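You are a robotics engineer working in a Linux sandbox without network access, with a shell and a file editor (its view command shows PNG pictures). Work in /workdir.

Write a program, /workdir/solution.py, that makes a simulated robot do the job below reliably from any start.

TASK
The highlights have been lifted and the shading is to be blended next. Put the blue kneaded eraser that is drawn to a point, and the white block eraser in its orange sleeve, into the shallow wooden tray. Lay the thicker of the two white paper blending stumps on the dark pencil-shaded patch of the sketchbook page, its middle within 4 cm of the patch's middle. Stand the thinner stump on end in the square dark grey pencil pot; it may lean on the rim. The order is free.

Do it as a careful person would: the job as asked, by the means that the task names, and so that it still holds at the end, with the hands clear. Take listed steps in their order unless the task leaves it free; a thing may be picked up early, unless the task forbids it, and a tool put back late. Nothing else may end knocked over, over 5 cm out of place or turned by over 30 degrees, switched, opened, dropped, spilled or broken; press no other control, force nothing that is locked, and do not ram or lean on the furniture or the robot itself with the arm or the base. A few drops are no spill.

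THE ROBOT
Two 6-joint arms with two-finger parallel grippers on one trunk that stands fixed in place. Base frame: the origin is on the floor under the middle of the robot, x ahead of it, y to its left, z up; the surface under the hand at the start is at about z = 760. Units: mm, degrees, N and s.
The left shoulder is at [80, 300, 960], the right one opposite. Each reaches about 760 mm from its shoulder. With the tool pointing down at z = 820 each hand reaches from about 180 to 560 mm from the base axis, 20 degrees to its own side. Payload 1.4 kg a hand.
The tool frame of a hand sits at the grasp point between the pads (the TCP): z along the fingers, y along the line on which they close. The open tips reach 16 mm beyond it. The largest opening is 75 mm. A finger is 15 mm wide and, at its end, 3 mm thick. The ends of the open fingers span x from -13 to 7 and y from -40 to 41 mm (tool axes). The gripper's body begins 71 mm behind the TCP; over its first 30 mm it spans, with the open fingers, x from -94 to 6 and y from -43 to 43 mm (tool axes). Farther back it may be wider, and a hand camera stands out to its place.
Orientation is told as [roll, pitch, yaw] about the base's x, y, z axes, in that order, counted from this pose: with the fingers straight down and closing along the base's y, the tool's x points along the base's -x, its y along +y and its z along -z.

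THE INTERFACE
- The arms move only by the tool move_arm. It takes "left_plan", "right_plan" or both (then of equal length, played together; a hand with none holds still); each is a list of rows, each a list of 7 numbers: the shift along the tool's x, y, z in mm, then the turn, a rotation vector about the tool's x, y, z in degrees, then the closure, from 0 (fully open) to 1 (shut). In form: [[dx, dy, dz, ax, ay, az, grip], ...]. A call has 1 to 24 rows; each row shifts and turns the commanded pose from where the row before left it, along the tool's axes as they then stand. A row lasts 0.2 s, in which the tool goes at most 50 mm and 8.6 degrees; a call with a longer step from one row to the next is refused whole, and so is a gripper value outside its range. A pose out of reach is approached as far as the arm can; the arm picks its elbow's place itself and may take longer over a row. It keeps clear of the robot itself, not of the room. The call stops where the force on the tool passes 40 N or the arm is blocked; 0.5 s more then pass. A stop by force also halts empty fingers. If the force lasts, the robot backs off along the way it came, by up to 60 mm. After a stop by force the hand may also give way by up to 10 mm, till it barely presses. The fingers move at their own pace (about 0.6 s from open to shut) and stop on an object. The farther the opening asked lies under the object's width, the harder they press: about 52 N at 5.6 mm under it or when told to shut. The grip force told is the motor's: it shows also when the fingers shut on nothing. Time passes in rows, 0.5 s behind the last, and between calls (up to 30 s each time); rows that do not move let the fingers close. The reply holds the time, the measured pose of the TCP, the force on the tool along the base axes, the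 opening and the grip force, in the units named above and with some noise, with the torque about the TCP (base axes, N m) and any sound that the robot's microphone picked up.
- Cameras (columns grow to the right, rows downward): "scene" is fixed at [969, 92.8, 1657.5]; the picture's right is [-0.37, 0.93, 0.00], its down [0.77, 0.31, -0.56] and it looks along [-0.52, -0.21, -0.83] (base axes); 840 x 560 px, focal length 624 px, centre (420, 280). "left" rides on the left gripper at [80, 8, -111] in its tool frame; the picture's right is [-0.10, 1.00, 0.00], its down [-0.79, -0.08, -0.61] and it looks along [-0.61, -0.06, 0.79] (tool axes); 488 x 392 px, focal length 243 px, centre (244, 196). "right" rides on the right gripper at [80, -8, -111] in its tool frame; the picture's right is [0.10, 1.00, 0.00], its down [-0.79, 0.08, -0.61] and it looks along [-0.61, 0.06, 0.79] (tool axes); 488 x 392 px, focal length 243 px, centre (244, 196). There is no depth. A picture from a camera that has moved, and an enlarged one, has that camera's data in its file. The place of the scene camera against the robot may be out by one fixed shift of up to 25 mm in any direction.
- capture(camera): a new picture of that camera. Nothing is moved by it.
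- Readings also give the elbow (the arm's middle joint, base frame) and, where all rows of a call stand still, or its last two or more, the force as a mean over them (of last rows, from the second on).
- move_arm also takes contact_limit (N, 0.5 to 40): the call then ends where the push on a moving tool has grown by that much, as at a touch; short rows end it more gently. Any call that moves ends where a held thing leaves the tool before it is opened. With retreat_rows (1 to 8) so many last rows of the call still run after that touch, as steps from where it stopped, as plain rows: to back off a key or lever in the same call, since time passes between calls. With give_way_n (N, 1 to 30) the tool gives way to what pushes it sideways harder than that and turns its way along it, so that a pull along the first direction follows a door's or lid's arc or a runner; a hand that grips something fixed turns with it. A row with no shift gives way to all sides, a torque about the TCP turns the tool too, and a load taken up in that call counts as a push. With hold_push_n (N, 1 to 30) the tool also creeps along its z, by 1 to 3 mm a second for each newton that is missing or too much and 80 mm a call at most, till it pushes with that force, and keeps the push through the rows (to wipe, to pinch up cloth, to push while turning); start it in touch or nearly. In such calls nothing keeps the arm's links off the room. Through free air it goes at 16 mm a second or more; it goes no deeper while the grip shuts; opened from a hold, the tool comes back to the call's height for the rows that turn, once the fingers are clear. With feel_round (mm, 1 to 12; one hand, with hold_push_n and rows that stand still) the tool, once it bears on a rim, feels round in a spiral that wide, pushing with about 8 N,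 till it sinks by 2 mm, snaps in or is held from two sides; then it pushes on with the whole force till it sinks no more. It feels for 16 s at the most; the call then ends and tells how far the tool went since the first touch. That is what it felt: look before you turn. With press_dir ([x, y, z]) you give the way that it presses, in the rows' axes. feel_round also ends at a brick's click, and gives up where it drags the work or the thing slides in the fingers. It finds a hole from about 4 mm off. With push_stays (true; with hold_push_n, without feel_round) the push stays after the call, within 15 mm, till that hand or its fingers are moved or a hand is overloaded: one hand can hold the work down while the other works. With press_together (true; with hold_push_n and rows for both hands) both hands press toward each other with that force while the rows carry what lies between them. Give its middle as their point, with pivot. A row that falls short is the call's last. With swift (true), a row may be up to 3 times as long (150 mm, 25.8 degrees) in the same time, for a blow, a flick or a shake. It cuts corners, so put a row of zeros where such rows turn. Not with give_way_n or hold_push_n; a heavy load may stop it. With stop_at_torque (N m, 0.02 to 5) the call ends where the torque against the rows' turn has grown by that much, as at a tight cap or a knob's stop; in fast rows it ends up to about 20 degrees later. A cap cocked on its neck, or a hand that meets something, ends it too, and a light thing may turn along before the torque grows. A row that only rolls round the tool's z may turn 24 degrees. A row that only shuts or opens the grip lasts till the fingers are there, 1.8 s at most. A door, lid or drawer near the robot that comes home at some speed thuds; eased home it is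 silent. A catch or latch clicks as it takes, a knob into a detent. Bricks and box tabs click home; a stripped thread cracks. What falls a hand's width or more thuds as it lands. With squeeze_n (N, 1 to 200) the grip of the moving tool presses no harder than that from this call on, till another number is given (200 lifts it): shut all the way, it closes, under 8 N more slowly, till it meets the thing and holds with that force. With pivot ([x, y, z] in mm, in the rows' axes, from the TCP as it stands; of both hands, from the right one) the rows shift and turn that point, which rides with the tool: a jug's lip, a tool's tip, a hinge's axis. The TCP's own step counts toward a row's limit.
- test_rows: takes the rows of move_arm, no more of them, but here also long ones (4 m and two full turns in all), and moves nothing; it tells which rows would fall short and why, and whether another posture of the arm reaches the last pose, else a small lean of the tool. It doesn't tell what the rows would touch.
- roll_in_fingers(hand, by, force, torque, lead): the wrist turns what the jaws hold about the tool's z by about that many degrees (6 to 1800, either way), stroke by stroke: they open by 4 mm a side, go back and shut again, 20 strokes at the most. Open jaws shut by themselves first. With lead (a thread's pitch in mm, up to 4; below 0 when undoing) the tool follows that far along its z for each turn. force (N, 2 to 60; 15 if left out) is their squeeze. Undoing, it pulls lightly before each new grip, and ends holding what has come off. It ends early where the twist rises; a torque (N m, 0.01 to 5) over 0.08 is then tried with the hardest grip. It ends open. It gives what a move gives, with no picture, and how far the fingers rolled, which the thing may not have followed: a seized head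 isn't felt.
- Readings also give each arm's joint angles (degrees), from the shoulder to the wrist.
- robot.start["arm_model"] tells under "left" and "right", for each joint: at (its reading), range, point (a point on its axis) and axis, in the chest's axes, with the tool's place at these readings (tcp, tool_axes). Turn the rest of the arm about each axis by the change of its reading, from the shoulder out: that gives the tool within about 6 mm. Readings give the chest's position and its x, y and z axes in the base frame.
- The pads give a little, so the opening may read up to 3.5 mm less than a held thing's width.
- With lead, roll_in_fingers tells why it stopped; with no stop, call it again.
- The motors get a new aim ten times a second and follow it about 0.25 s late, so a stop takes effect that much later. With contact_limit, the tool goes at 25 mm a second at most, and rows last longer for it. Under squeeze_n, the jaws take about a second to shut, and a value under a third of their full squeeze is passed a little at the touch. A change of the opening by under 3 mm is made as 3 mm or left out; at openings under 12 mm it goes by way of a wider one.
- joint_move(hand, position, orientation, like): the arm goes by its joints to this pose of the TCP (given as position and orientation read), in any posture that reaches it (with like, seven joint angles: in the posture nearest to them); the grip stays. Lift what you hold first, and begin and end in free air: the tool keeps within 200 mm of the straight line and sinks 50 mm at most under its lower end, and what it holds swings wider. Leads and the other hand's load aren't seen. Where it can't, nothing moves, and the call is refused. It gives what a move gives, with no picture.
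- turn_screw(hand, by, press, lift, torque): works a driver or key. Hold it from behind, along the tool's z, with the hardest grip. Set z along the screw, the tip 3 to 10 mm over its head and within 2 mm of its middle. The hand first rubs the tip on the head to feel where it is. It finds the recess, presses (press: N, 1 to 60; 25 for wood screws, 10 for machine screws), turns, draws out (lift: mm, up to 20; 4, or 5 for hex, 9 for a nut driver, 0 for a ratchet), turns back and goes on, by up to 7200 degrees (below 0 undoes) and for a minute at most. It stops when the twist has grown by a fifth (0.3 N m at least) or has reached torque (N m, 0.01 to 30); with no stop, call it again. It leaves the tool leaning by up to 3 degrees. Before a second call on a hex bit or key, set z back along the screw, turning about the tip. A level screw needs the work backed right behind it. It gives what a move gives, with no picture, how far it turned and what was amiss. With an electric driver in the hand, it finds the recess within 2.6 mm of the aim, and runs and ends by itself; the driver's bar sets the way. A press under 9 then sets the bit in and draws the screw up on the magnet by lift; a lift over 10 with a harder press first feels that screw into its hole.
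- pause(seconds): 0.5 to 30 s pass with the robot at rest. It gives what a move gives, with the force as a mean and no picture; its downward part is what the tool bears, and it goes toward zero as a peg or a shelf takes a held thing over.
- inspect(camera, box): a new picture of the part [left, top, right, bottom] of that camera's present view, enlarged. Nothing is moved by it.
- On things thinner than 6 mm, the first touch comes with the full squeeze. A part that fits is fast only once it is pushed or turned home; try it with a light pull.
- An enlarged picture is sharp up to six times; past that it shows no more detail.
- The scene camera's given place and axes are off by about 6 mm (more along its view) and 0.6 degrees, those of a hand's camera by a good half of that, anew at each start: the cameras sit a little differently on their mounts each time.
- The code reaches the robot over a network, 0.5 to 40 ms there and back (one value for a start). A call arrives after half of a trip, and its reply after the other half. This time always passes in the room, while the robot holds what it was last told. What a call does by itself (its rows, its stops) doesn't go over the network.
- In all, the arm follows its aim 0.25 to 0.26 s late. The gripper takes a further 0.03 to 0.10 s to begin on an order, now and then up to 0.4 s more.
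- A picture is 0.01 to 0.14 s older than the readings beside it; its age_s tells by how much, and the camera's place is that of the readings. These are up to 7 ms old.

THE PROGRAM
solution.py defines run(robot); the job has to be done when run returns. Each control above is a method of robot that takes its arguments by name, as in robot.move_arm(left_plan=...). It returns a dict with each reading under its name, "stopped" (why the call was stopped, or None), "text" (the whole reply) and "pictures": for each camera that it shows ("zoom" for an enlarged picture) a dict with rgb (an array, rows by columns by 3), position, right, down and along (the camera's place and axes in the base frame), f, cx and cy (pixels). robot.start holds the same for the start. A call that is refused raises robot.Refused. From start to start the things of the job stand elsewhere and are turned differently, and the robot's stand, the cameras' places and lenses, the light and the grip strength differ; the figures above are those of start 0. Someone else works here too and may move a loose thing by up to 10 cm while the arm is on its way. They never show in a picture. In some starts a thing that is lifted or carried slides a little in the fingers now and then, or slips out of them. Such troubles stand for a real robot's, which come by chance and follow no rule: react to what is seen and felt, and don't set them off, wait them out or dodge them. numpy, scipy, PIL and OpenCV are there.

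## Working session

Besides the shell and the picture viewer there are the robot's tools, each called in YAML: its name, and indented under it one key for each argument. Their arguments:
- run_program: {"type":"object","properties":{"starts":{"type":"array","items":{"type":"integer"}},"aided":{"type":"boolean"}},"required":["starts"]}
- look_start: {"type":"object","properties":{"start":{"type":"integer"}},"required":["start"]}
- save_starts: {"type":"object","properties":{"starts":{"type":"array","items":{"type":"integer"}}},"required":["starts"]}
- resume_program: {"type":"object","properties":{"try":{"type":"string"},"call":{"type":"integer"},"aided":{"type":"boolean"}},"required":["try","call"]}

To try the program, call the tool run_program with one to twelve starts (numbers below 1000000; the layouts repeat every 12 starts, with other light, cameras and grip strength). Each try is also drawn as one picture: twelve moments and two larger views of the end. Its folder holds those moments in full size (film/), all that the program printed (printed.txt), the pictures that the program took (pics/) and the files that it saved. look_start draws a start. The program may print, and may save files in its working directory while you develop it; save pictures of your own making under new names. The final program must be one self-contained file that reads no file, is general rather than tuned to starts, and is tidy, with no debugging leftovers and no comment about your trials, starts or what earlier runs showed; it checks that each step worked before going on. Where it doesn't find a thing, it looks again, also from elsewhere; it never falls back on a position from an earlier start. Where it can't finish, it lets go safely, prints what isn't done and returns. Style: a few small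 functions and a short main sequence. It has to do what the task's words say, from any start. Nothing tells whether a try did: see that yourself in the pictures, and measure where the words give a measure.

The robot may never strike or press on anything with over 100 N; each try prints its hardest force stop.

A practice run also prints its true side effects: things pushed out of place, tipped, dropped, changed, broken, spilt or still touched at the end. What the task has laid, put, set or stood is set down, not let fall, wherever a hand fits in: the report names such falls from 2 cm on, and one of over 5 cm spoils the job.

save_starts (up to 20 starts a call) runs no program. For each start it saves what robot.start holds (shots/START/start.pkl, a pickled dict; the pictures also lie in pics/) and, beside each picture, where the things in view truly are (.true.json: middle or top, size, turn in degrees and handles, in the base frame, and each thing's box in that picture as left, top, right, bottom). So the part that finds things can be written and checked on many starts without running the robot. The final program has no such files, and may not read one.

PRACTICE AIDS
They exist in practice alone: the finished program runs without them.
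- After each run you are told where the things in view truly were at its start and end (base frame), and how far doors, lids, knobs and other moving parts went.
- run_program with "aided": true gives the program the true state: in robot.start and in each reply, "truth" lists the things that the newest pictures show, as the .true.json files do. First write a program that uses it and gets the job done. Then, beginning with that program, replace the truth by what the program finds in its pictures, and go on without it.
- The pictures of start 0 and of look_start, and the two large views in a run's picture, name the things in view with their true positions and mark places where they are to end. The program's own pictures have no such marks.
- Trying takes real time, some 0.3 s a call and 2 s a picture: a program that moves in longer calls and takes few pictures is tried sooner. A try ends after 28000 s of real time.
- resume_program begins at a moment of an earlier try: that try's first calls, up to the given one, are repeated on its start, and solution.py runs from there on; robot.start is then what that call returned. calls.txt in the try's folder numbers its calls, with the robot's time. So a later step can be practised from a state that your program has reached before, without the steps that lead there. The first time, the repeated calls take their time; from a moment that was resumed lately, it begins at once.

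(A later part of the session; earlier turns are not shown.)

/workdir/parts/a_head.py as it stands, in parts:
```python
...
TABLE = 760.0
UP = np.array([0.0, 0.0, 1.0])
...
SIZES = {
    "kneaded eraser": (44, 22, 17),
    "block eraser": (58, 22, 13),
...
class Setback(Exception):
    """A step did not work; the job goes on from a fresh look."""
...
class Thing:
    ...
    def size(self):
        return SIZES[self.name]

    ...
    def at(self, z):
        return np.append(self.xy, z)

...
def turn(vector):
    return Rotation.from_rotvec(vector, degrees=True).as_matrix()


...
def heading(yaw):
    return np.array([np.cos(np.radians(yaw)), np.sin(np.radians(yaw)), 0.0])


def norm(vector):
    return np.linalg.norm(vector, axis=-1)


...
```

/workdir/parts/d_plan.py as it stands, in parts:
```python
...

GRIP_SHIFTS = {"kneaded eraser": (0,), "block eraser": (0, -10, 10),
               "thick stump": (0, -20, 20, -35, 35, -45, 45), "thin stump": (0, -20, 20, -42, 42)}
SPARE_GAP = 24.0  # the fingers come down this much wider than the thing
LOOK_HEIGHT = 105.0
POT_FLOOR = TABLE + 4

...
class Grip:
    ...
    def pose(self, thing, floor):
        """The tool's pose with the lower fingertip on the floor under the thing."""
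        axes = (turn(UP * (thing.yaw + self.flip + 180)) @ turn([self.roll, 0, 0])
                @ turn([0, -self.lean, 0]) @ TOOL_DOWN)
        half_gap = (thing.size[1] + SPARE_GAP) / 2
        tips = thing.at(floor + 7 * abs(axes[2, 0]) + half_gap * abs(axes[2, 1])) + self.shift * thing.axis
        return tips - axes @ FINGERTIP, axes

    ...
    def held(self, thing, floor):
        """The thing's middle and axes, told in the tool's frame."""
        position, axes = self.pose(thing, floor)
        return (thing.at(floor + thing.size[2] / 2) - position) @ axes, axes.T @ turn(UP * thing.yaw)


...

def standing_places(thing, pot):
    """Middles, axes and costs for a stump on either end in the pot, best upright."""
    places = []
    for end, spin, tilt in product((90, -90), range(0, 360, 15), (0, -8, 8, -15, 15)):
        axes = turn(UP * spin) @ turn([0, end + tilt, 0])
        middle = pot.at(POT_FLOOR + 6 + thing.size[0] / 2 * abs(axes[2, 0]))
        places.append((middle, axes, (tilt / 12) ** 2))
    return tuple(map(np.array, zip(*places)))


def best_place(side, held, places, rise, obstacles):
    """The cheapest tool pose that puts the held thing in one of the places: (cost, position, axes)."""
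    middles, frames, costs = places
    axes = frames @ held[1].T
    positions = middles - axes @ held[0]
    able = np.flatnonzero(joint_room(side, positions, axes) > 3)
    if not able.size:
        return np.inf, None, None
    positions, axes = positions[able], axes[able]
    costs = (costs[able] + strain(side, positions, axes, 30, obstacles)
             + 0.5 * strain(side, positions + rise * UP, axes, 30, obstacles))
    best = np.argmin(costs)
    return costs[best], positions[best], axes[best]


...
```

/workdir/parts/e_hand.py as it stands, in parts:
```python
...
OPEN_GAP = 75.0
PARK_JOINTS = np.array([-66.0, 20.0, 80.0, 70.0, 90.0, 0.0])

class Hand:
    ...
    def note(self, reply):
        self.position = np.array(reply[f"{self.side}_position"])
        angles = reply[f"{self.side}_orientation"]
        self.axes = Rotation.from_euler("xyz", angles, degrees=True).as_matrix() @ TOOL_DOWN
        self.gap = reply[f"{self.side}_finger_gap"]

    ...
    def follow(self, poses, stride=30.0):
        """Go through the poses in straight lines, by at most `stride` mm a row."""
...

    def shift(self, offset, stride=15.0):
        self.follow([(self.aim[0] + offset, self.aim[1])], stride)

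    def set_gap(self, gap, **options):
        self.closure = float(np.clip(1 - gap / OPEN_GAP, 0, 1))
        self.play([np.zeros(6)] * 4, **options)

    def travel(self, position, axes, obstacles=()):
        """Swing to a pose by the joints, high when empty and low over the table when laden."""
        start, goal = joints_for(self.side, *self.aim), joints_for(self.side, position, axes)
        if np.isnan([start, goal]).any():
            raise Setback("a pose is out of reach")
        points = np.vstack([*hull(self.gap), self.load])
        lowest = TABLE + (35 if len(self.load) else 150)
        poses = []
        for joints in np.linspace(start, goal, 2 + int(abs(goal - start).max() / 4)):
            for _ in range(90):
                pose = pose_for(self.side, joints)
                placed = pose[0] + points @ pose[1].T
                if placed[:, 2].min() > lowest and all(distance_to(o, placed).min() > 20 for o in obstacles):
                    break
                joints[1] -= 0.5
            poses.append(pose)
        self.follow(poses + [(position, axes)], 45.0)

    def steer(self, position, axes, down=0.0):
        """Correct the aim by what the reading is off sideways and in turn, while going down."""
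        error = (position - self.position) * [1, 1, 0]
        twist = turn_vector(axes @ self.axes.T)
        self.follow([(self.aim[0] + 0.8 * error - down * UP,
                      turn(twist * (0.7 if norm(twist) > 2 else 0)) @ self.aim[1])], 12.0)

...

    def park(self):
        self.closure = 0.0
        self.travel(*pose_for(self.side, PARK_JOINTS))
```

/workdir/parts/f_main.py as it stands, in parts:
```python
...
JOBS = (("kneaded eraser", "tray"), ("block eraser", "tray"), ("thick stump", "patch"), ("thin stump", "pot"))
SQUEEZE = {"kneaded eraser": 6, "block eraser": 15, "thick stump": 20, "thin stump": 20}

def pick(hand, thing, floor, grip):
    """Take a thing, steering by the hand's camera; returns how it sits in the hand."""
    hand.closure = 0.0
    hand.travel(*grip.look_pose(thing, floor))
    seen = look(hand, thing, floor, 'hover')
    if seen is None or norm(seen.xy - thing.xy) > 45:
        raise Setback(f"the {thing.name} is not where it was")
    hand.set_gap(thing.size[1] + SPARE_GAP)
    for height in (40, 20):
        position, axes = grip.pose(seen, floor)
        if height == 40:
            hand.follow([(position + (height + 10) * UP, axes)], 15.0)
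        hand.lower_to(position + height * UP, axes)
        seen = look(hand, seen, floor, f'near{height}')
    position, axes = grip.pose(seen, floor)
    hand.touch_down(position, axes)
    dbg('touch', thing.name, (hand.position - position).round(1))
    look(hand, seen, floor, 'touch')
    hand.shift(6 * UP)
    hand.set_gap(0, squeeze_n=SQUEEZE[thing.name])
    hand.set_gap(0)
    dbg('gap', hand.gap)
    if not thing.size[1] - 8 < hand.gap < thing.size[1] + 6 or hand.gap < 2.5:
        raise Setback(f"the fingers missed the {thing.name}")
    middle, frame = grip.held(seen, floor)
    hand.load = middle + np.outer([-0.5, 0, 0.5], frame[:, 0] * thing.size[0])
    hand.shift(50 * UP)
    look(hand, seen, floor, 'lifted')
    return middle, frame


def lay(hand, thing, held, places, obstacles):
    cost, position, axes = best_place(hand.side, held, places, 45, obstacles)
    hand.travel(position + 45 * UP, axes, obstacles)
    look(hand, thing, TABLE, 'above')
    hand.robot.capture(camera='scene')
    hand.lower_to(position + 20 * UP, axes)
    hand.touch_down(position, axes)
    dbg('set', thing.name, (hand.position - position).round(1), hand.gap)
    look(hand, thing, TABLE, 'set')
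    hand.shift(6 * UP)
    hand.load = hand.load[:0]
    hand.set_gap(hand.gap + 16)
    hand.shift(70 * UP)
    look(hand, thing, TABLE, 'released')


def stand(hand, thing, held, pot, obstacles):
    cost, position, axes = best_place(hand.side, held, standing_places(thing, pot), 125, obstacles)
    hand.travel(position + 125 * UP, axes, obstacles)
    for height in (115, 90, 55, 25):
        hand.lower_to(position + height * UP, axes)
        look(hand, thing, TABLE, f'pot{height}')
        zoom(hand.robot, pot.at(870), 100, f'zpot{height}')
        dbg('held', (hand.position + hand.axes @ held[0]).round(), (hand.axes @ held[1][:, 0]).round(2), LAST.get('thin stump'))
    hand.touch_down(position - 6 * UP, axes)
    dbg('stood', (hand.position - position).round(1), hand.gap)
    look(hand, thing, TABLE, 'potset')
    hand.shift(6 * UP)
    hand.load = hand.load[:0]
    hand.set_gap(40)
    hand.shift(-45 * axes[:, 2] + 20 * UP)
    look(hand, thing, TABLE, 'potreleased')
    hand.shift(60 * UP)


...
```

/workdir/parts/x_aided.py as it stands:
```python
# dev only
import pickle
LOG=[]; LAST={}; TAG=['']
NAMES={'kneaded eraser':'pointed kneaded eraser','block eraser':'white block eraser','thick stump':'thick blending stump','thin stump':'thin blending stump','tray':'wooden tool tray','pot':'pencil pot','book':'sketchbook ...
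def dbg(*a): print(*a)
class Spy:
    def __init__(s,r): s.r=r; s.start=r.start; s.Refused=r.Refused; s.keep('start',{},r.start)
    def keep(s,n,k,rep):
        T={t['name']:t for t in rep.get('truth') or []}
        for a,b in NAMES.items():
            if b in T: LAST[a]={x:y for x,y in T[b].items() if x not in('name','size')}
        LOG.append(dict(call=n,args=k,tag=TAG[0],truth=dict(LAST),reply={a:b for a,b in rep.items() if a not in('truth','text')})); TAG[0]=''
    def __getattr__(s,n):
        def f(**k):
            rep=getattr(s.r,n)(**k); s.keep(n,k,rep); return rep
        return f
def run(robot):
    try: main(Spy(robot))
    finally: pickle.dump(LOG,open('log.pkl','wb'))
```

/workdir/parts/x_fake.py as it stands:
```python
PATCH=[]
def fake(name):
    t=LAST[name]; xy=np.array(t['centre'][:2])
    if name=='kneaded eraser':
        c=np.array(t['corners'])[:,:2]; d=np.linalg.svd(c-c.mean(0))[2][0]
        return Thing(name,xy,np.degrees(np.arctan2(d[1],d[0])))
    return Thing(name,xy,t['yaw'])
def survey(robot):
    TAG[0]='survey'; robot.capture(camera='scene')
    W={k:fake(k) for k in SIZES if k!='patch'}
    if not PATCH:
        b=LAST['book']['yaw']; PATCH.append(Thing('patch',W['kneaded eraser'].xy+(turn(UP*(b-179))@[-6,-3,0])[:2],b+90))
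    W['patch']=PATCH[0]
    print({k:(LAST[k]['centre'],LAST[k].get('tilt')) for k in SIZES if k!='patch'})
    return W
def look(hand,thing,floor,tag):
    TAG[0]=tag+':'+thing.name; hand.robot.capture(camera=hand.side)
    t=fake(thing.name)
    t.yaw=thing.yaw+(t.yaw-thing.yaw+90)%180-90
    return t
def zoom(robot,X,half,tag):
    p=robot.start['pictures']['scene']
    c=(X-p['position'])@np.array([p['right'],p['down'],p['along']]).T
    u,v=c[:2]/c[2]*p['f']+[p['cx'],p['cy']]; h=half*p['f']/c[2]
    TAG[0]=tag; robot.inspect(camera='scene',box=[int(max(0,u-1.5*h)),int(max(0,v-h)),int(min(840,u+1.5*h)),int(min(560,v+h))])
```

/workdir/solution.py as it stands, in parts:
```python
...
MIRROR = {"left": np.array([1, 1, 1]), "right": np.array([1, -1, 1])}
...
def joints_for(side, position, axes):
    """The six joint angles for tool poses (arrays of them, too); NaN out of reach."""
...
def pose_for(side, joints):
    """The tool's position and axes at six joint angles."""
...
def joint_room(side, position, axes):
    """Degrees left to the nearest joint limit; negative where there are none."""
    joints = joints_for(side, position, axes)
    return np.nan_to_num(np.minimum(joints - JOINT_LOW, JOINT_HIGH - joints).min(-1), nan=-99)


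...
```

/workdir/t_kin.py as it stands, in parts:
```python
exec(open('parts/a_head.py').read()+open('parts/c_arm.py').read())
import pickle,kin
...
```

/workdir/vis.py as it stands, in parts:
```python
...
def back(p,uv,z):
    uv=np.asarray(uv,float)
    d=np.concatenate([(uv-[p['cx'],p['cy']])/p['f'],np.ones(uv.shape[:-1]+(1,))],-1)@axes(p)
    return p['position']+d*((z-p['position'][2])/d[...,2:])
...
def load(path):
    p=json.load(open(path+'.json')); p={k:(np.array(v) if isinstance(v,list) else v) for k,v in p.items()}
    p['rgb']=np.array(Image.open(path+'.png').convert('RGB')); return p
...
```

View /workdir/v/a.png

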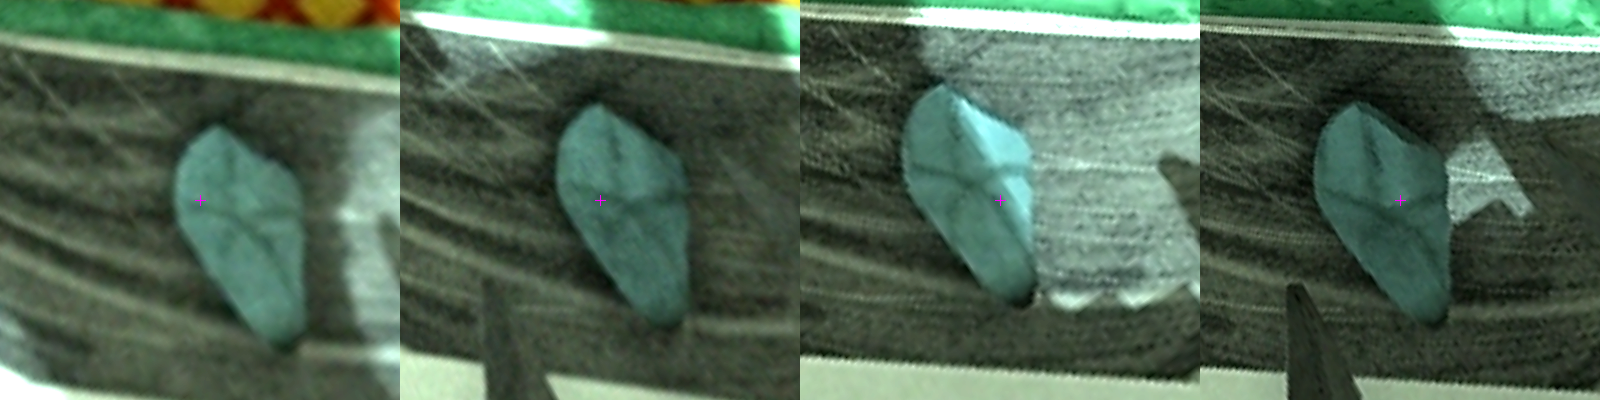

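```bash
cd /workdir; python3 - <<'E'
s=open('parts/e_hand.py').read()
a=s.index('    def steer('); b=s.index('    def park(')
s=s[:a]+'''    def reach(self, position, axes, stride=10.0):
        """Go to a pose close by, leading each joint by what its friction holds it back."""
        goal, lead = joints_for(self.side, position, axes), joints_for(self.side, *self.aim) - self.joints
        if np.isnan(goal).any():
            raise Setback("a pose is out of reach")
        way = np.sign(goal - self.joints) * (abs(goal - self.joints) > 0.1)
        lead = np.nan_to_num(lead)
        lead = np.where(way == 0, lead, way * np.maximum(way * lead, FRICTION_LAG))
        self.follow([pose_for(self.side, goal + lead)], stride)

    def lower_to(self, position, axes):
        """Come down to a pose in free air, the last bit in a move of its own."""
        if self.position[2] > position[2] + 15 or norm((position - self.position)[:2]) > 4:
            self.reach(position + 8 * UP, axes)
        self.reach(position, axes)

    def touch_down(self, position, axes):
        """Sink towards a pose, and past it if need be, till the hand stops following; then stop pressing."""
        heights = [self.position[2]]
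        while len(heights) < 3 or heights[-3] - heights[-1] > 1.5:
            if heights[-1] < position[2] - TOUCH_RANGE:
                raise Setback("the hand felt nothing under it")
            self.reach(np.append(position[:2], heights[-1] - 3.5), axes)
            heights.append(self.position[2])
        lead = np.nan_to_num(joints_for(self.side, *self.aim) - self.joints)
        self.follow([pose_for(self.side, self.joints + np.clip(lead, -FRICTION_LAG, FRICTION_LAG))])
        if heights[-1] > position[2] + TOUCH_RANGE:
            raise Setback("the hand met something on its way down")

    def rise(self, height):
        """Go straight up as far as the arm can, and from there on back towards the robot as well."""
        inward = -heading(-self.joints[0]) * MIRROR[self.side]
        for slant in (0.0, 0.3, 0.6, 1.0):
            position = self.position + height * (UP + slant * inward)
            if joint_room(self.side, position, self.axes) > -2:
                break
        self.reach(position, self.axes)

'''+s[b:]
s=s.replace('''PARK_JOINTS =''','''FRICTION_LAG = np.array([0.12, 0.6, 0.25, 0.25, 0.15, 0.2])  # degrees that each joint trails its aim
TOUCH_RANGE = 20.0  # how far from the reckoned height a surface may be felt
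PARK_JOINTS =''')
s=s.replace('''        self.gap = reply[''','''        self.joints = np.delete(reply[f"{self.side}_joint angles"], 2)
        self.gap = reply[''')
s=s.replace('''        start, goal = joints_for(self.side, *self.aim), joints_for(self.side, position, axes)
        if np.isnan([start, goal]).any():''','''        start, goal = self.joints, joints_for(self.side, position, axes)
        if np.isnan(goal).any():''')
a=s.index('    def shift('); b=s.index('    def set_gap(')
s=s[:a]+s[b:]
open('parts/e_hand.py','w').write(s)

s=open('parts/d_plan.py').read()
a=s.index('def standing_places'); b=s.index('def best_place')
s=s[:a]+'''def standing_places(thing, pot):
    """Middles, axes and costs for a stump on either end in the pot, leaning a little towards a wall."""
    places = []
    for way, (tilt, cost) in product(range(0, 360, 45), ((9, 0.0), (16, 0.8))):
        lean = turn(heading(pot.yaw + way + 90) * tilt)
        foot = pot.at(POT_FLOOR + 4) + 5 * heading(pot.yaw + way)
        places += [(foot + lean @ UP * thing.size[0] / 2, lean @ turn(UP * spin) @ turn([0, end, 0]), cost)
                   for end, spin in product((90, -90), range(0, 360, 15))]
    return tuple(map(np.array, zip(*places)))


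'''+s[b:]
s=s.replace('POT_FLOOR = TABLE + 4','POT_FLOOR = TABLE + 3')
s=s.replace('"kneaded eraser": (0,)','"kneaded eraser": (-4,)')
s=s.replace('''    able = np.flatnonzero(joint_room(side, positions, axes) > 3)''','''    able = np.flatnonzero((joint_room(side, positions, axes) > 3) & (positions[:, 2] > middles[:, 2] + over))''').replace("    positions = middles - axes @ held[0]\n","    positions = middles - axes @ held[0]\n    over = 30 if rise > 100 else -99\n")
open('parts/d_plan.py','w').write(s)

s=open('parts/f_main.py').read()
s=s.replace('''    for height in (40, 20):
        position, axes = grip.pose(seen, floor)
        if height == 40:
            hand.follow([(position + (height + 10) * UP, axes)], 15.0)
''','''    for height in (45, 24):
        position, axes = grip.pose(seen, floor)
''').replace('''    hand.shift(6 * UP)
    hand.set_gap(0, ''','''    hand.set_gap(0, ''').replace("hand.shift(50 * UP)","hand.rise(45)")
s=s.replace('''    hand.shift(6 * UP)
    hand.load = hand.load[:0]
    hand.set_gap(hand.gap + 16)
    hand.shift(70 * UP)''','''    hand.load = hand.load[:0]
    hand.set_gap(hand.gap + 8)
    hand.set_gap(thing.size[1] + SPARE_GAP)
    hand.rise(60)''').replace('''    hand.shift(6 * UP)
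    hand.load = hand.load[:0]
    hand.set_gap(40)
    hand.shift(-45 * axes[:, 2] + 20 * UP)
    look(hand, thing, TABLE, 'potreleased')
    hand.shift(60 * UP)''','''    hand.rise(2)
    dbg('eased', (hand.position - position).round(1), hand.gap)
    hand.load = hand.load[:0]
    hand.set_gap(14)
    hand.set_gap(26)
    hand.rise(110)
    look(hand, thing, TABLE, 'potreleased')''').replace("hand.shift(60 * UP)","hand.rise(60)").replace("position - 6 * UP","position - 4 * UP").replace("hand.lower_to(position + 20 * UP","hand.lower_to(position + 24 * UP")
s=s.replace('"kneaded eraser": 6','"kneaded eraser": 12').replace("if not thing.size[1] - 8 < hand.gap < thing.size[1] + 6 or hand.gap < 2.5:","if hand.gap < 3:").replace("(115, 90, 55, 25)","(120, 100, 30)")
open('parts/f_main.py','w').write(s)
s=open('parts/a_head.py').read().replace('(44, 22, 17)','(46, 25, 17)'); open('parts/a_head.py','w').write(s)
s=open('parts/x_fake.py').read()
s=s.replace('''        c=np.array(t['corners'])[:,:2]; d=np.linalg.svd(c-c.mean(0))[2][0]
        return Thing(name,xy,np.degrees(np.arctan2(d[1],d[0])))''','''        return Thing(name,xy,LAST['book']['yaw']-179+18)''').replace("    print({k:(LAST","    dbg({k[:5]:(LAST")
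open('parts/x_fake.py','w').write(s)
s=open('parts/x_aided.py').read().replace("def dbg(*a): print(*a)","DBG=open('dbg.txt','w')\ndef dbg(*a): print(len(LOG),*a,file=DBG,flush=True)")
open('parts/x_aided.py','w').write(s)
E
cat parts/{a_head,c_arm,d_plan,e_hand,f_main,x_aided,x_fake}.py > solution.py;  python3 t_plan.py | sed 's/  */ /g; s/\. / /g' | awk 'NF==1 || $2>0.6 || $1=="none"' | cut -c1-60 | paste -sd' '
```

```text
0  none 1  thin 2.1 left 42 180 0 0 pick 0.3 [ 6 50 81 49 90 14.] plac 2  thin 4.0 left -42 180 30 -6 pick 0.5 [ 27 38 105 9 103 36.] 3  thin 2.3 left -42 0 -10 0 pick 0.2 [ -4 46 90 42 80 103.] p 4  knead 1.5 left -4 0 40 0 pick 0.2 [ 26 64 58 29 119 42.] pl  thick 3.5 right 45 0 40 0 pick 0.9 [ 29 76 36 33 110 25.] p  thin 1.9 left -42 0 0 0 pick 0.0 [65 48 84 48 90 -9.] place 5  thin 2.4 left -42 0 0 0 pick 0.6 [ 27 53 74 52 90 -96.] pla 6  thin 1.9 left -42 0 -10 0 pick 0.0 [-3 55 73 52 80 89.] pla 7  thin 4.5 left 42 0 40 0 pick 0.2 [ 4 47 93 10 63 -37.] plac 8  none 9  thin 2.5 left -42 0 0 0 pick 0.2 [ 23 70 42 68 90 -37.] pla 10  thin 1.9 left 42 180 0 0 pick 0.0 [-3 50 81 49 90 63.] plac 11  thin 1.8 left 42 180 0 0 pick 0.0 [ 17 42 95 43 90 -50.] pl
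```

run_program:
  starts: [4,1,2,5,9,7]
  aided: true

```text
start 4: the program ran to its end; ended at 217 s after 180 calls; force stops 0; side effects: none; picture: runs/008_start4/film.png
truly, at the start (base frame, mm): pointed kneaded eraser middle [613.0, 102.0, 773.0]; wooden tool tray middle [462.0, -117.0, 769.0], turned 82.0 degrees; white block eraser middle [330.0, -84.0, 766.0], turned -16.0 degrees; thick blending stump middle [685.0, -25.0, 771.0], turned 178.0 degrees; sketchbook middle [724.0, -20.0, 763.0], turned 177.0 degrees; thin blending stump middle [223.0, -17.0, 764.0], turned 106.0 degrees; pencil pot middle [439.0, 175.0, 809.0], turned -91.0 degrees; plain ear cup middle [580.0, 299.0, 801.0], turned to 0.0 degrees (shut 0.0, open 95.0); folding headphones middle [618.0, 312.0, 784.0], turned -90.0 degrees; white eraser chip middle [616.0, 252.0, 762.0], turned -90.0 degrees; keyed ear cup middle [672.0, 321.0, 800.0], turned to 0.0 degrees (shut 0.0, open 95.0); sketchbook cover middle [693.0, -450.0, 755.0], turned to -2.0 degrees (shut 180.0, open 0.0); mobile phone middle [745.0, 94.0, 771.0], turned 177.0 degrees; eraser case lid middle [697.0, 580.0, 787.0], turned to -0.0 degrees (shut 0.0, open 120.0); eraser case middle [700.0, 580.0, 773.0], turned -90.0 degrees
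truly, at the end (base frame, mm): pointed kneaded eraser middle [459.0, -70.0, 770.0]; wooden tool tray middle [464.0, -118.0, 769.0], turned 82.0 degrees; white block eraser middle [456.0, -173.0, 770.0], turned 80.0 degrees; thick blending stump middle [610.0, 88.0, 771.0], turned -125.0 degrees; sketchbook middle [724.0, -20.0, 763.0], turned 177.0 degrees; thin blending stump middle [461.0, 152.0, 824.0], turned 136.0 degrees; pencil pot middle [439.0, 175.0, 809.0], turned -91.0 degrees
truly, parts that move: plain ear cup turns from 0 (shut) to 95 (open) degrees: 0 at the start, 0 to 0 on the way, 0 at the end; keyed ear cup turns from 0 (shut) to 95 (open) degrees: 0 at the start, 0 to 0 on the way, 0 at the end; sketchbook cover turns from 180 (shut) to 0 (open) degrees: -2 at the start, -2 to -2 on the way, -2 at the end; eraser case lid turns from 0 (shut) to 120 (open) degrees: -0 at the start, -0 to -0 on the way, -0 at the end; phone volume key slides from 0 (shut) to 1 (open) mm: -0 at the start, -0 to -0 on the way, -0 at the end; headphones power key slides from 0 (shut) to 1 (open) mm: -0 at the start, -0 to -0 on the way, -0 at the end; phone power key slides from 0 (shut) to 1 (open) mm: -0 at the start, -0 to -0 on the way, -0 at the end

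start 1: the program ran to its end; ended at 209 s after 191 calls; force stops 0; side effects: none; picture: runs/008_start1/film.png
truly, at the start (base frame, mm): pointed kneaded eraser middle [384.0, -195.0, 772.0]; wooden tool tray middle [387.0, 6.0, 769.0], turned -160.0 degrees; white block eraser middle [440.0, 185.0, 766.0], turned -153.0 degrees; thick blending stump middle [460.0, -320.0, 771.0], turned -180.0 degrees; sketchbook middle [499.0, -314.0, 763.0], turned 179.0 degrees; thin blending stump middle [420.0, 240.0, 764.0], turned 8.0 degrees; pencil pot middle [584.0, 50.0, 809.0], turned 125.0 degrees; phone volume key middle [477.0, -238.0, 771.0], slid to -0.0 (shut 0.0, open 1.0); mobile phone middle [516.0, -199.0, 771.0], turned 179.0 degrees; thin paper sheet middle [555.0, -310.0, 765.0], its own corners [[709.0, -104.0, 764.0], [432.0, -85.0, 765.0], [401.0, -522.0, 765.0], [680.0, -514.0, 765.0]], 100% lying open; pencil shaving middle [315.0, -473.0, 761.0], turned -180.0 degrees; plain wooden pencil middle [724.0, -439.0, 763.0], turned 85.0 degrees; yellow pencil middle [680.0, -598.0, 764.0], turned -108.0 degrees; headphones power key middle [811.0, -202.0, 831.0], slid to -0.0 (shut 0.0, open 1.0); dark green pencil middle [701.0, -585.0, 764.0], turned -102.0 degrees; keyed ear cup middle [821.0, -222.0, 800.0], turned to 0.0 degrees (shut 0.0, open 95.0)
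truly, at the end (base frame, mm): pointed kneaded eraser middle [357.0, -25.0, 775.0]; wooden tool tray middle [387.0, 6.0, 769.0], turned -160.0 degrees; white block eraser middle [427.0, 12.0, 770.0], turned -159.0 degrees; thick blending stump middle [382.0, -207.0, 771.0], turned -91.0 degrees; sketchbook middle [499.0, -314.0, 763.0], turned 179.0 degrees; thin blending stump middle [592.0, 28.0, 826.0], turned -67.0 degrees; pencil pot middle [584.0, 50.0, 809.0], turned 126.0 degrees; pencil shaving middle [315.0, -473.0, 761.0], turned -180.0 degrees; sketchbook cover middle [482.0, -744.0, 763.0], turned to -0.0 degrees (shut 180.0, open 0.0)
truly, parts that move: phone volume key slides from 0 (shut) to 1 (open) mm: -0 at the start, -0 to -0 on the way, -0 at the end; headphones power key slides from 0 (shut) to 1 (open) mm: -0 at the start, -0 to -0 on the way, -0 at the end; keyed ear cup turns from 0 (shut) to 95 (open) degrees: 0 at the start, 0 to 0 on the way, 0 at the end; sketchbook cover turns from 180 (shut) to 0 (open) degrees: 0 at the start, 0 to 0 on the way, -0 at the end; plain ear cup turns from 0 (shut) to 95 (open) degrees: 0 at the start, 0 to 0 on the way, 0 at the end; phone power key slides from 0 (shut) to 1 (open) mm: -0 at the start, -0 to -0 on the way, -0 at the end

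start 2: the program ran to its end; ended at 217 s after 191 calls; force stops 0; side effects: none; picture: runs/008_start2/film.png
truly, at the start (base frame, mm): pointed kneaded eraser middle [334.0, -195.0, 772.0]; wooden tool tray middle [361.0, 20.0, 769.0], turned 177.0 degrees; white block eraser middle [393.0, 166.0, 766.0], turned -122.0 degrees; thick blending stump middle [410.0, -320.0, 771.0], turned -180.0 degrees; sketchbook middle [449.0, -314.0, 763.0], turned 179.0 degrees; thin blending stump middle [525.0, 109.0, 764.0], turned 10.0 degrees; pencil pot middle [557.0, 22.0, 809.0], turned -121.0 degrees; phone volume key middle [427.0, -238.0, 771.0], slid to -0.0 (shut 0.0, open 1.0); phone power key middle [427.0, -210.0, 771.0], slid to -0.0 (shut 0.0, open 1.0); thin paper sheet middle [505.0, -310.0, 765.0], its own corners [[659.0, -104.0, 764.0], [382.0, -85.0, 765.0], [351.0, -522.0, 765.0], [630.0, -514.0, 765.0]], 100% lying open; mobile phone middle [466.0, -199.0, 771.0], turned 179.0 degrees; plain wooden pencil middle [674.0, -439.0, 763.0], turned 85.0 degrees; round kneaded eraser middle [729.0, -396.0, 769.0]; clear wrapper middle [733.0, -402.0, 761.0], its own corners [[752.0, -386.0, 760.0], [714.0, -377.0, 760.0], [715.0, -419.0, 761.0], [756.0, -423.0, 762.0]], 100% lying open; keyed ear cup middle [771.0, -222.0, 800.0], turned to 0.0 degrees (shut 0.0, open 95.0); yellow pencil middle [630.0, -598.0, 764.0], turned -108.0 degrees
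truly, at the end (base frame, mm): pointed kneaded eraser middle [323.0, 32.0, 771.0]; wooden tool tray middle [360.0, 25.0, 769.0], turned 177.0 degrees; white block eraser middle [401.0, 40.0, 770.0], turned 159.0 degrees; thick blending stump middle [334.0, -204.0, 771.0], turned -90.0 degrees; sketchbook middle [449.0, -314.0, 763.0], turned 179.0 degrees; thin blending stump middle [533.0, 17.0, 824.0], turned 47.0 degrees; pencil pot middle [556.0, 22.0, 809.0], turned -122.0 degrees; sketchbook cover middle [432.0, -744.0, 763.0], turned to -0.0 degrees (shut 180.0, open 0.0)
truly, parts that move: phone volume key slides from 0 (shut) to 1 (open) mm: -0 at the start, -0 to -0 on the way, -0 at the end; phone power key slides from 0 (shut) to 1 (open) mm: -0 at the start, -0 to -0 on the way, -0 at the end; keyed ear cup turns from 0 (shut) to 95 (open) degrees: 0 at the start, 0 to 0 on the way, 0 at the end; sketchbook cover turns from 180 (shut) to 0 (open) degrees: 0 at the start, 0 to 0 on the way, -0 at the end; plain ear cup turns from 0 (shut) to 95 (open) degrees: 0 at the start, 0 to 0 on the way, 0 at the end

start 5: the program ran to its end; ended at 214 s after 188 calls; force stops 0; side effects: pencil pot was pushed out of place; picture: runs/008_start5/film.png
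truly, at the start (base frame, mm): pointed kneaded eraser middle [384.0, -145.0, 772.0]; wooden tool tray middle [420.0, 30.0, 769.0], turned -180.0 degrees; white block eraser middle [427.0, 144.0, 766.0], turned -76.0 degrees; thick blending stump middle [460.0, -270.0, 771.0], turned 180.0 degrees; sketchbook middle [499.0, -264.0, 763.0], turned 179.0 degrees; thin blending stump middle [519.0, 163.0, 764.0], turned 57.0 degrees; pencil pot middle [625.0, 118.0, 809.0], turned 105.0 degrees; phone volume key middle [477.0, -188.0, 771.0], slid to -0.0 (shut 0.0, open 1.0); thin paper sheet middle [555.0, -260.0, 765.0], its own corners [[709.0, -54.0, 764.0], [432.0, -35.0, 765.0], [401.0, -472.0, 765.0], [680.0, -464.0, 765.0]], 100% lying open; mobile phone middle [516.0, -149.0, 771.0], turned 179.0 degrees; plain wooden pencil middle [724.0, -389.0, 763.0], turned 85.0 degrees; yellow pencil middle [680.0, -548.0, 764.0], turned -108.0 degrees; dark green pencil middle [701.0, -535.0, 764.0], turned -102.0 degrees; sketchbook cover middle [482.0, -694.0, 763.0], turned to 0.0 degrees (shut 180.0, open 0.0); keyed ear cup middle [821.0, -172.0, 800.0], turned to 0.0 degrees (shut 0.0, open 95.0)
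truly, at the end (base frame, mm): pointed kneaded eraser middle [380.0, 33.0, 771.0]; wooden tool tray middle [419.0, 32.0, 769.0], turned 180.0 degrees; white block eraser middle [472.0, 45.0, 770.0], turned 1.0 degrees; thick blending stump middle [379.0, -157.0, 771.0], turned -90.0 degrees; sketchbook middle [499.0, -264.0, 763.0], turned 179.0 degrees; thin blending stump middle [643.0, 51.0, 764.0], turned -82.0 degrees; pencil pot middle [694.0, 110.0, 809.0], turned 88.0 degrees; sketchbook cover middle [482.0, -694.0, 763.0], turned to -0.0 degrees (shut 180.0, open 0.0)
truly, parts that move: phone volume key slides from 0 (shut) to 1 (open) mm: -0 at the start, -0 to -0 on the way, -0 at the end; sketchbook cover turns from 180 (shut) to 0 (open) degrees: 0 at the start, 0 to 0 on the way, -0 at the end; keyed ear cup turns from 0 (shut) to 95 (open) degrees: 0 at the start, 0 to 0 on the way, 0 at the end; plain ear cup turns from 0 (shut) to 95 (open) degrees: 0 at the start, 0 to 0 on the way, 0 at the end; phone power key slides from 0 (shut) to 1 (open) mm: -0 at the start, -0 to -0 on the way, -0 at the end

start 9: the program ran to its end; ended at 219 s after 190 calls; force stops 0; side effects: none; picture: runs/008_start9/film.png
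truly, at the start (base frame, mm): pointed kneaded eraser middle [536.0, -127.0, 772.0]; wooden tool tray middle [333.0, 16.0, 769.0], turned -13.0 degrees; white block eraser middle [415.0, 188.0, 766.0], turned 78.0 degrees; thick blending stump middle [417.0, -211.0, 771.0], turned 94.0 degrees; sketchbook middle [426.0, -249.0, 763.0], turned 93.0 degrees; thin blending stump middle [495.0, 172.0, 764.0], turned 120.0 degrees; pencil pot middle [688.0, 51.0, 809.0], turned -178.0 degrees; thin paper sheet middle [433.0, -306.0, 765.0], its own corners [[649.0, -444.0, 764.0], [649.0, -167.0, 765.0], [211.0, -167.0, 765.0], [239.0, -444.0, 765.0]], 100% lying open; mobile phone middle [542.0, -259.0, 771.0], turned 93.0 degrees; plain wooden pencil middle [674.0, -439.0, 763.0], turned 85.0 degrees; round kneaded eraser middle [729.0, -396.0, 769.0]; clear wrapper middle [733.0, -402.0, 761.0], its own corners [[752.0, -386.0, 760.0], [714.0, -377.0, 760.0], [715.0, -419.0, 761.0], [756.0, -423.0, 762.0]], 100% lying open; keyed ear cup middle [771.0, -222.0, 800.0], turned to 0.0 degrees (shut 0.0, open 95.0); yellow pencil middle [630.0, -598.0, 764.0], turned -108.0 degrees; dark green pencil middle [651.0, -585.0, 764.0], turned -102.0 degrees; plain ear cup middle [749.0, -130.0, 801.0], turned to 0.0 degrees (shut 0.0, open 95.0)
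truly, at the end (base frame, mm): pointed kneaded eraser middle [373.0, -3.0, 775.0]; wooden tool tray middle [331.0, 12.0, 769.0], turned -12.0 degrees; white block eraser middle [302.0, 34.0, 770.0], turned 168.0 degrees; thick blending stump middle [534.0, -125.0, 771.0], turned 6.0 degrees; sketchbook middle [426.0, -249.0, 763.0], turned 93.0 degrees; thin blending stump middle [714.0, 30.0, 825.0], turned 128.0 degrees; pencil pot middle [690.0, 51.0, 809.0], turned -179.0 degrees; thin paper sheet middle [434.0, -306.0, 765.0], its own corners [[649.0, -445.0, 764.0], [649.0, -167.0, 765.0], [211.0, -167.0, 765.0], [239.0, -445.0, 765.0]], 100% lying open
truly, parts that move: keyed ear cup turns from 0 (shut) to 95 (open) degrees: 0 at the start, 0 to 0 on the way, 0 at the end; plain ear cup turns from 0 (shut) to 95 (open) degrees: 0 at the start, 0 to 0 on the way, 0 at the end; phone power key slides from 0 (shut) to 1 (open) mm: -0 at the start, -0 to -0 on the way, -0 at the end; phone volume key slides from 0 (shut) to 1 (open) mm: -0 at the start, -0 to -0 on the way, -0 at the end; headphones power key slides from 0 (shut) to 1 (open) mm: -0 at the start, -0 to -0 on the way, -0 at the end; sketchbook cover turns from 180 (shut) to 0 (open) degrees: -2 at the start, -2 to -2 on the way, -2 at the end; eraser case lid turns from 0 (shut) to 120 (open) degrees: -0 at the start, -0 to -0 on the way, -0 at the end

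start 7: the program ran to its end; ended at 271 s after 242 calls; force stops 0; side effects: none; picture: runs/008_start7/film.png
truly, at the start (base frame, mm): pointed kneaded eraser middle [384.0, -195.0, 772.0]; wooden tool tray middle [365.0, 71.0, 769.0], turned 13.0 degrees; white block eraser middle [483.0, 194.0, 766.0], turned -166.0 degrees; thick blending stump middle [460.0, -320.0, 771.0], turned -180.0 degrees; sketchbook middle [499.0, -314.0, 763.0], turned 179.0 degrees; thin blending stump middle [599.0, 174.0, 764.0], turned 132.0 degrees; pencil pot middle [626.0, 11.0, 809.0], turned -176.0 degrees; phone volume key middle [477.0, -238.0, 771.0], slid to -0.0 (shut 0.0, open 1.0); mobile phone middle [516.0, -199.0, 771.0], turned 179.0 degrees; thin paper sheet middle [555.0, -310.0, 765.0], its own corners [[709.0, -104.0, 764.0], [432.0, -85.0, 765.0], [401.0, -522.0, 765.0], [680.0, -514.0, 765.0]], 100% lying open; plain wooden pencil middle [724.0, -439.0, 763.0], turned 85.0 degrees; white eraser chip middle [752.0, -166.0, 762.0], turned -180.0 degrees; round kneaded eraser middle [779.0, -396.0, 769.0]; clear wrapper middle [783.0, -402.0, 761.0], its own corners [[802.0, -386.0, 760.0], [764.0, -377.0, 760.0], [765.0, -419.0, 761.0], [806.0, -423.0, 762.0]], 100% lying open; yellow pencil middle [680.0, -598.0, 764.0], turned -108.0 degrees; dark green pencil middle [701.0, -585.0, 764.0], turned -102.0 degrees
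truly, at the end (base frame, mm): pointed kneaded eraser middle [324.0, 52.0, 770.0]; wooden tool tray middle [366.0, 68.0, 769.0], turned 13.0 degrees; white block eraser middle [407.0, 79.0, 770.0], turned -171.0 degrees; thick blending stump middle [377.0, -194.0, 771.0], turned -92.0 degrees; sketchbook middle [499.0, -314.0, 763.0], turned 179.0 degrees; thin blending stump middle [654.0, -11.0, 824.0], turned 130.0 degrees; pencil pot middle [629.0, 9.0, 809.0], turned -177.0 degrees; sketchbook cover middle [482.0, -744.0, 763.0], turned to -0.0 degrees (shut 180.0, open 0.0)
truly, parts that move: phone volume key slides from 0 (shut) to 1 (open) mm: -0 at the start, -0 to -0 on the way, -0 at the end; sketchbook cover turns from 180 (shut) to 0 (open) degrees: 0 at the start, 0 to 0 on the way, -0 at the end; plain ear cup turns from 0 (shut) to 95 (open) degrees: 0 at the start, 0 to 0 on the way, 0 at the end; keyed ear cup turns from 0 (shut) to 95 (open) degrees: 0 at the start, 0 to 0 on the way, 0 at the end; phone power key slides from 0 (shut) to 1 (open) mm: -0 at the start, -0 to -0 on the way, -0 at the end
```

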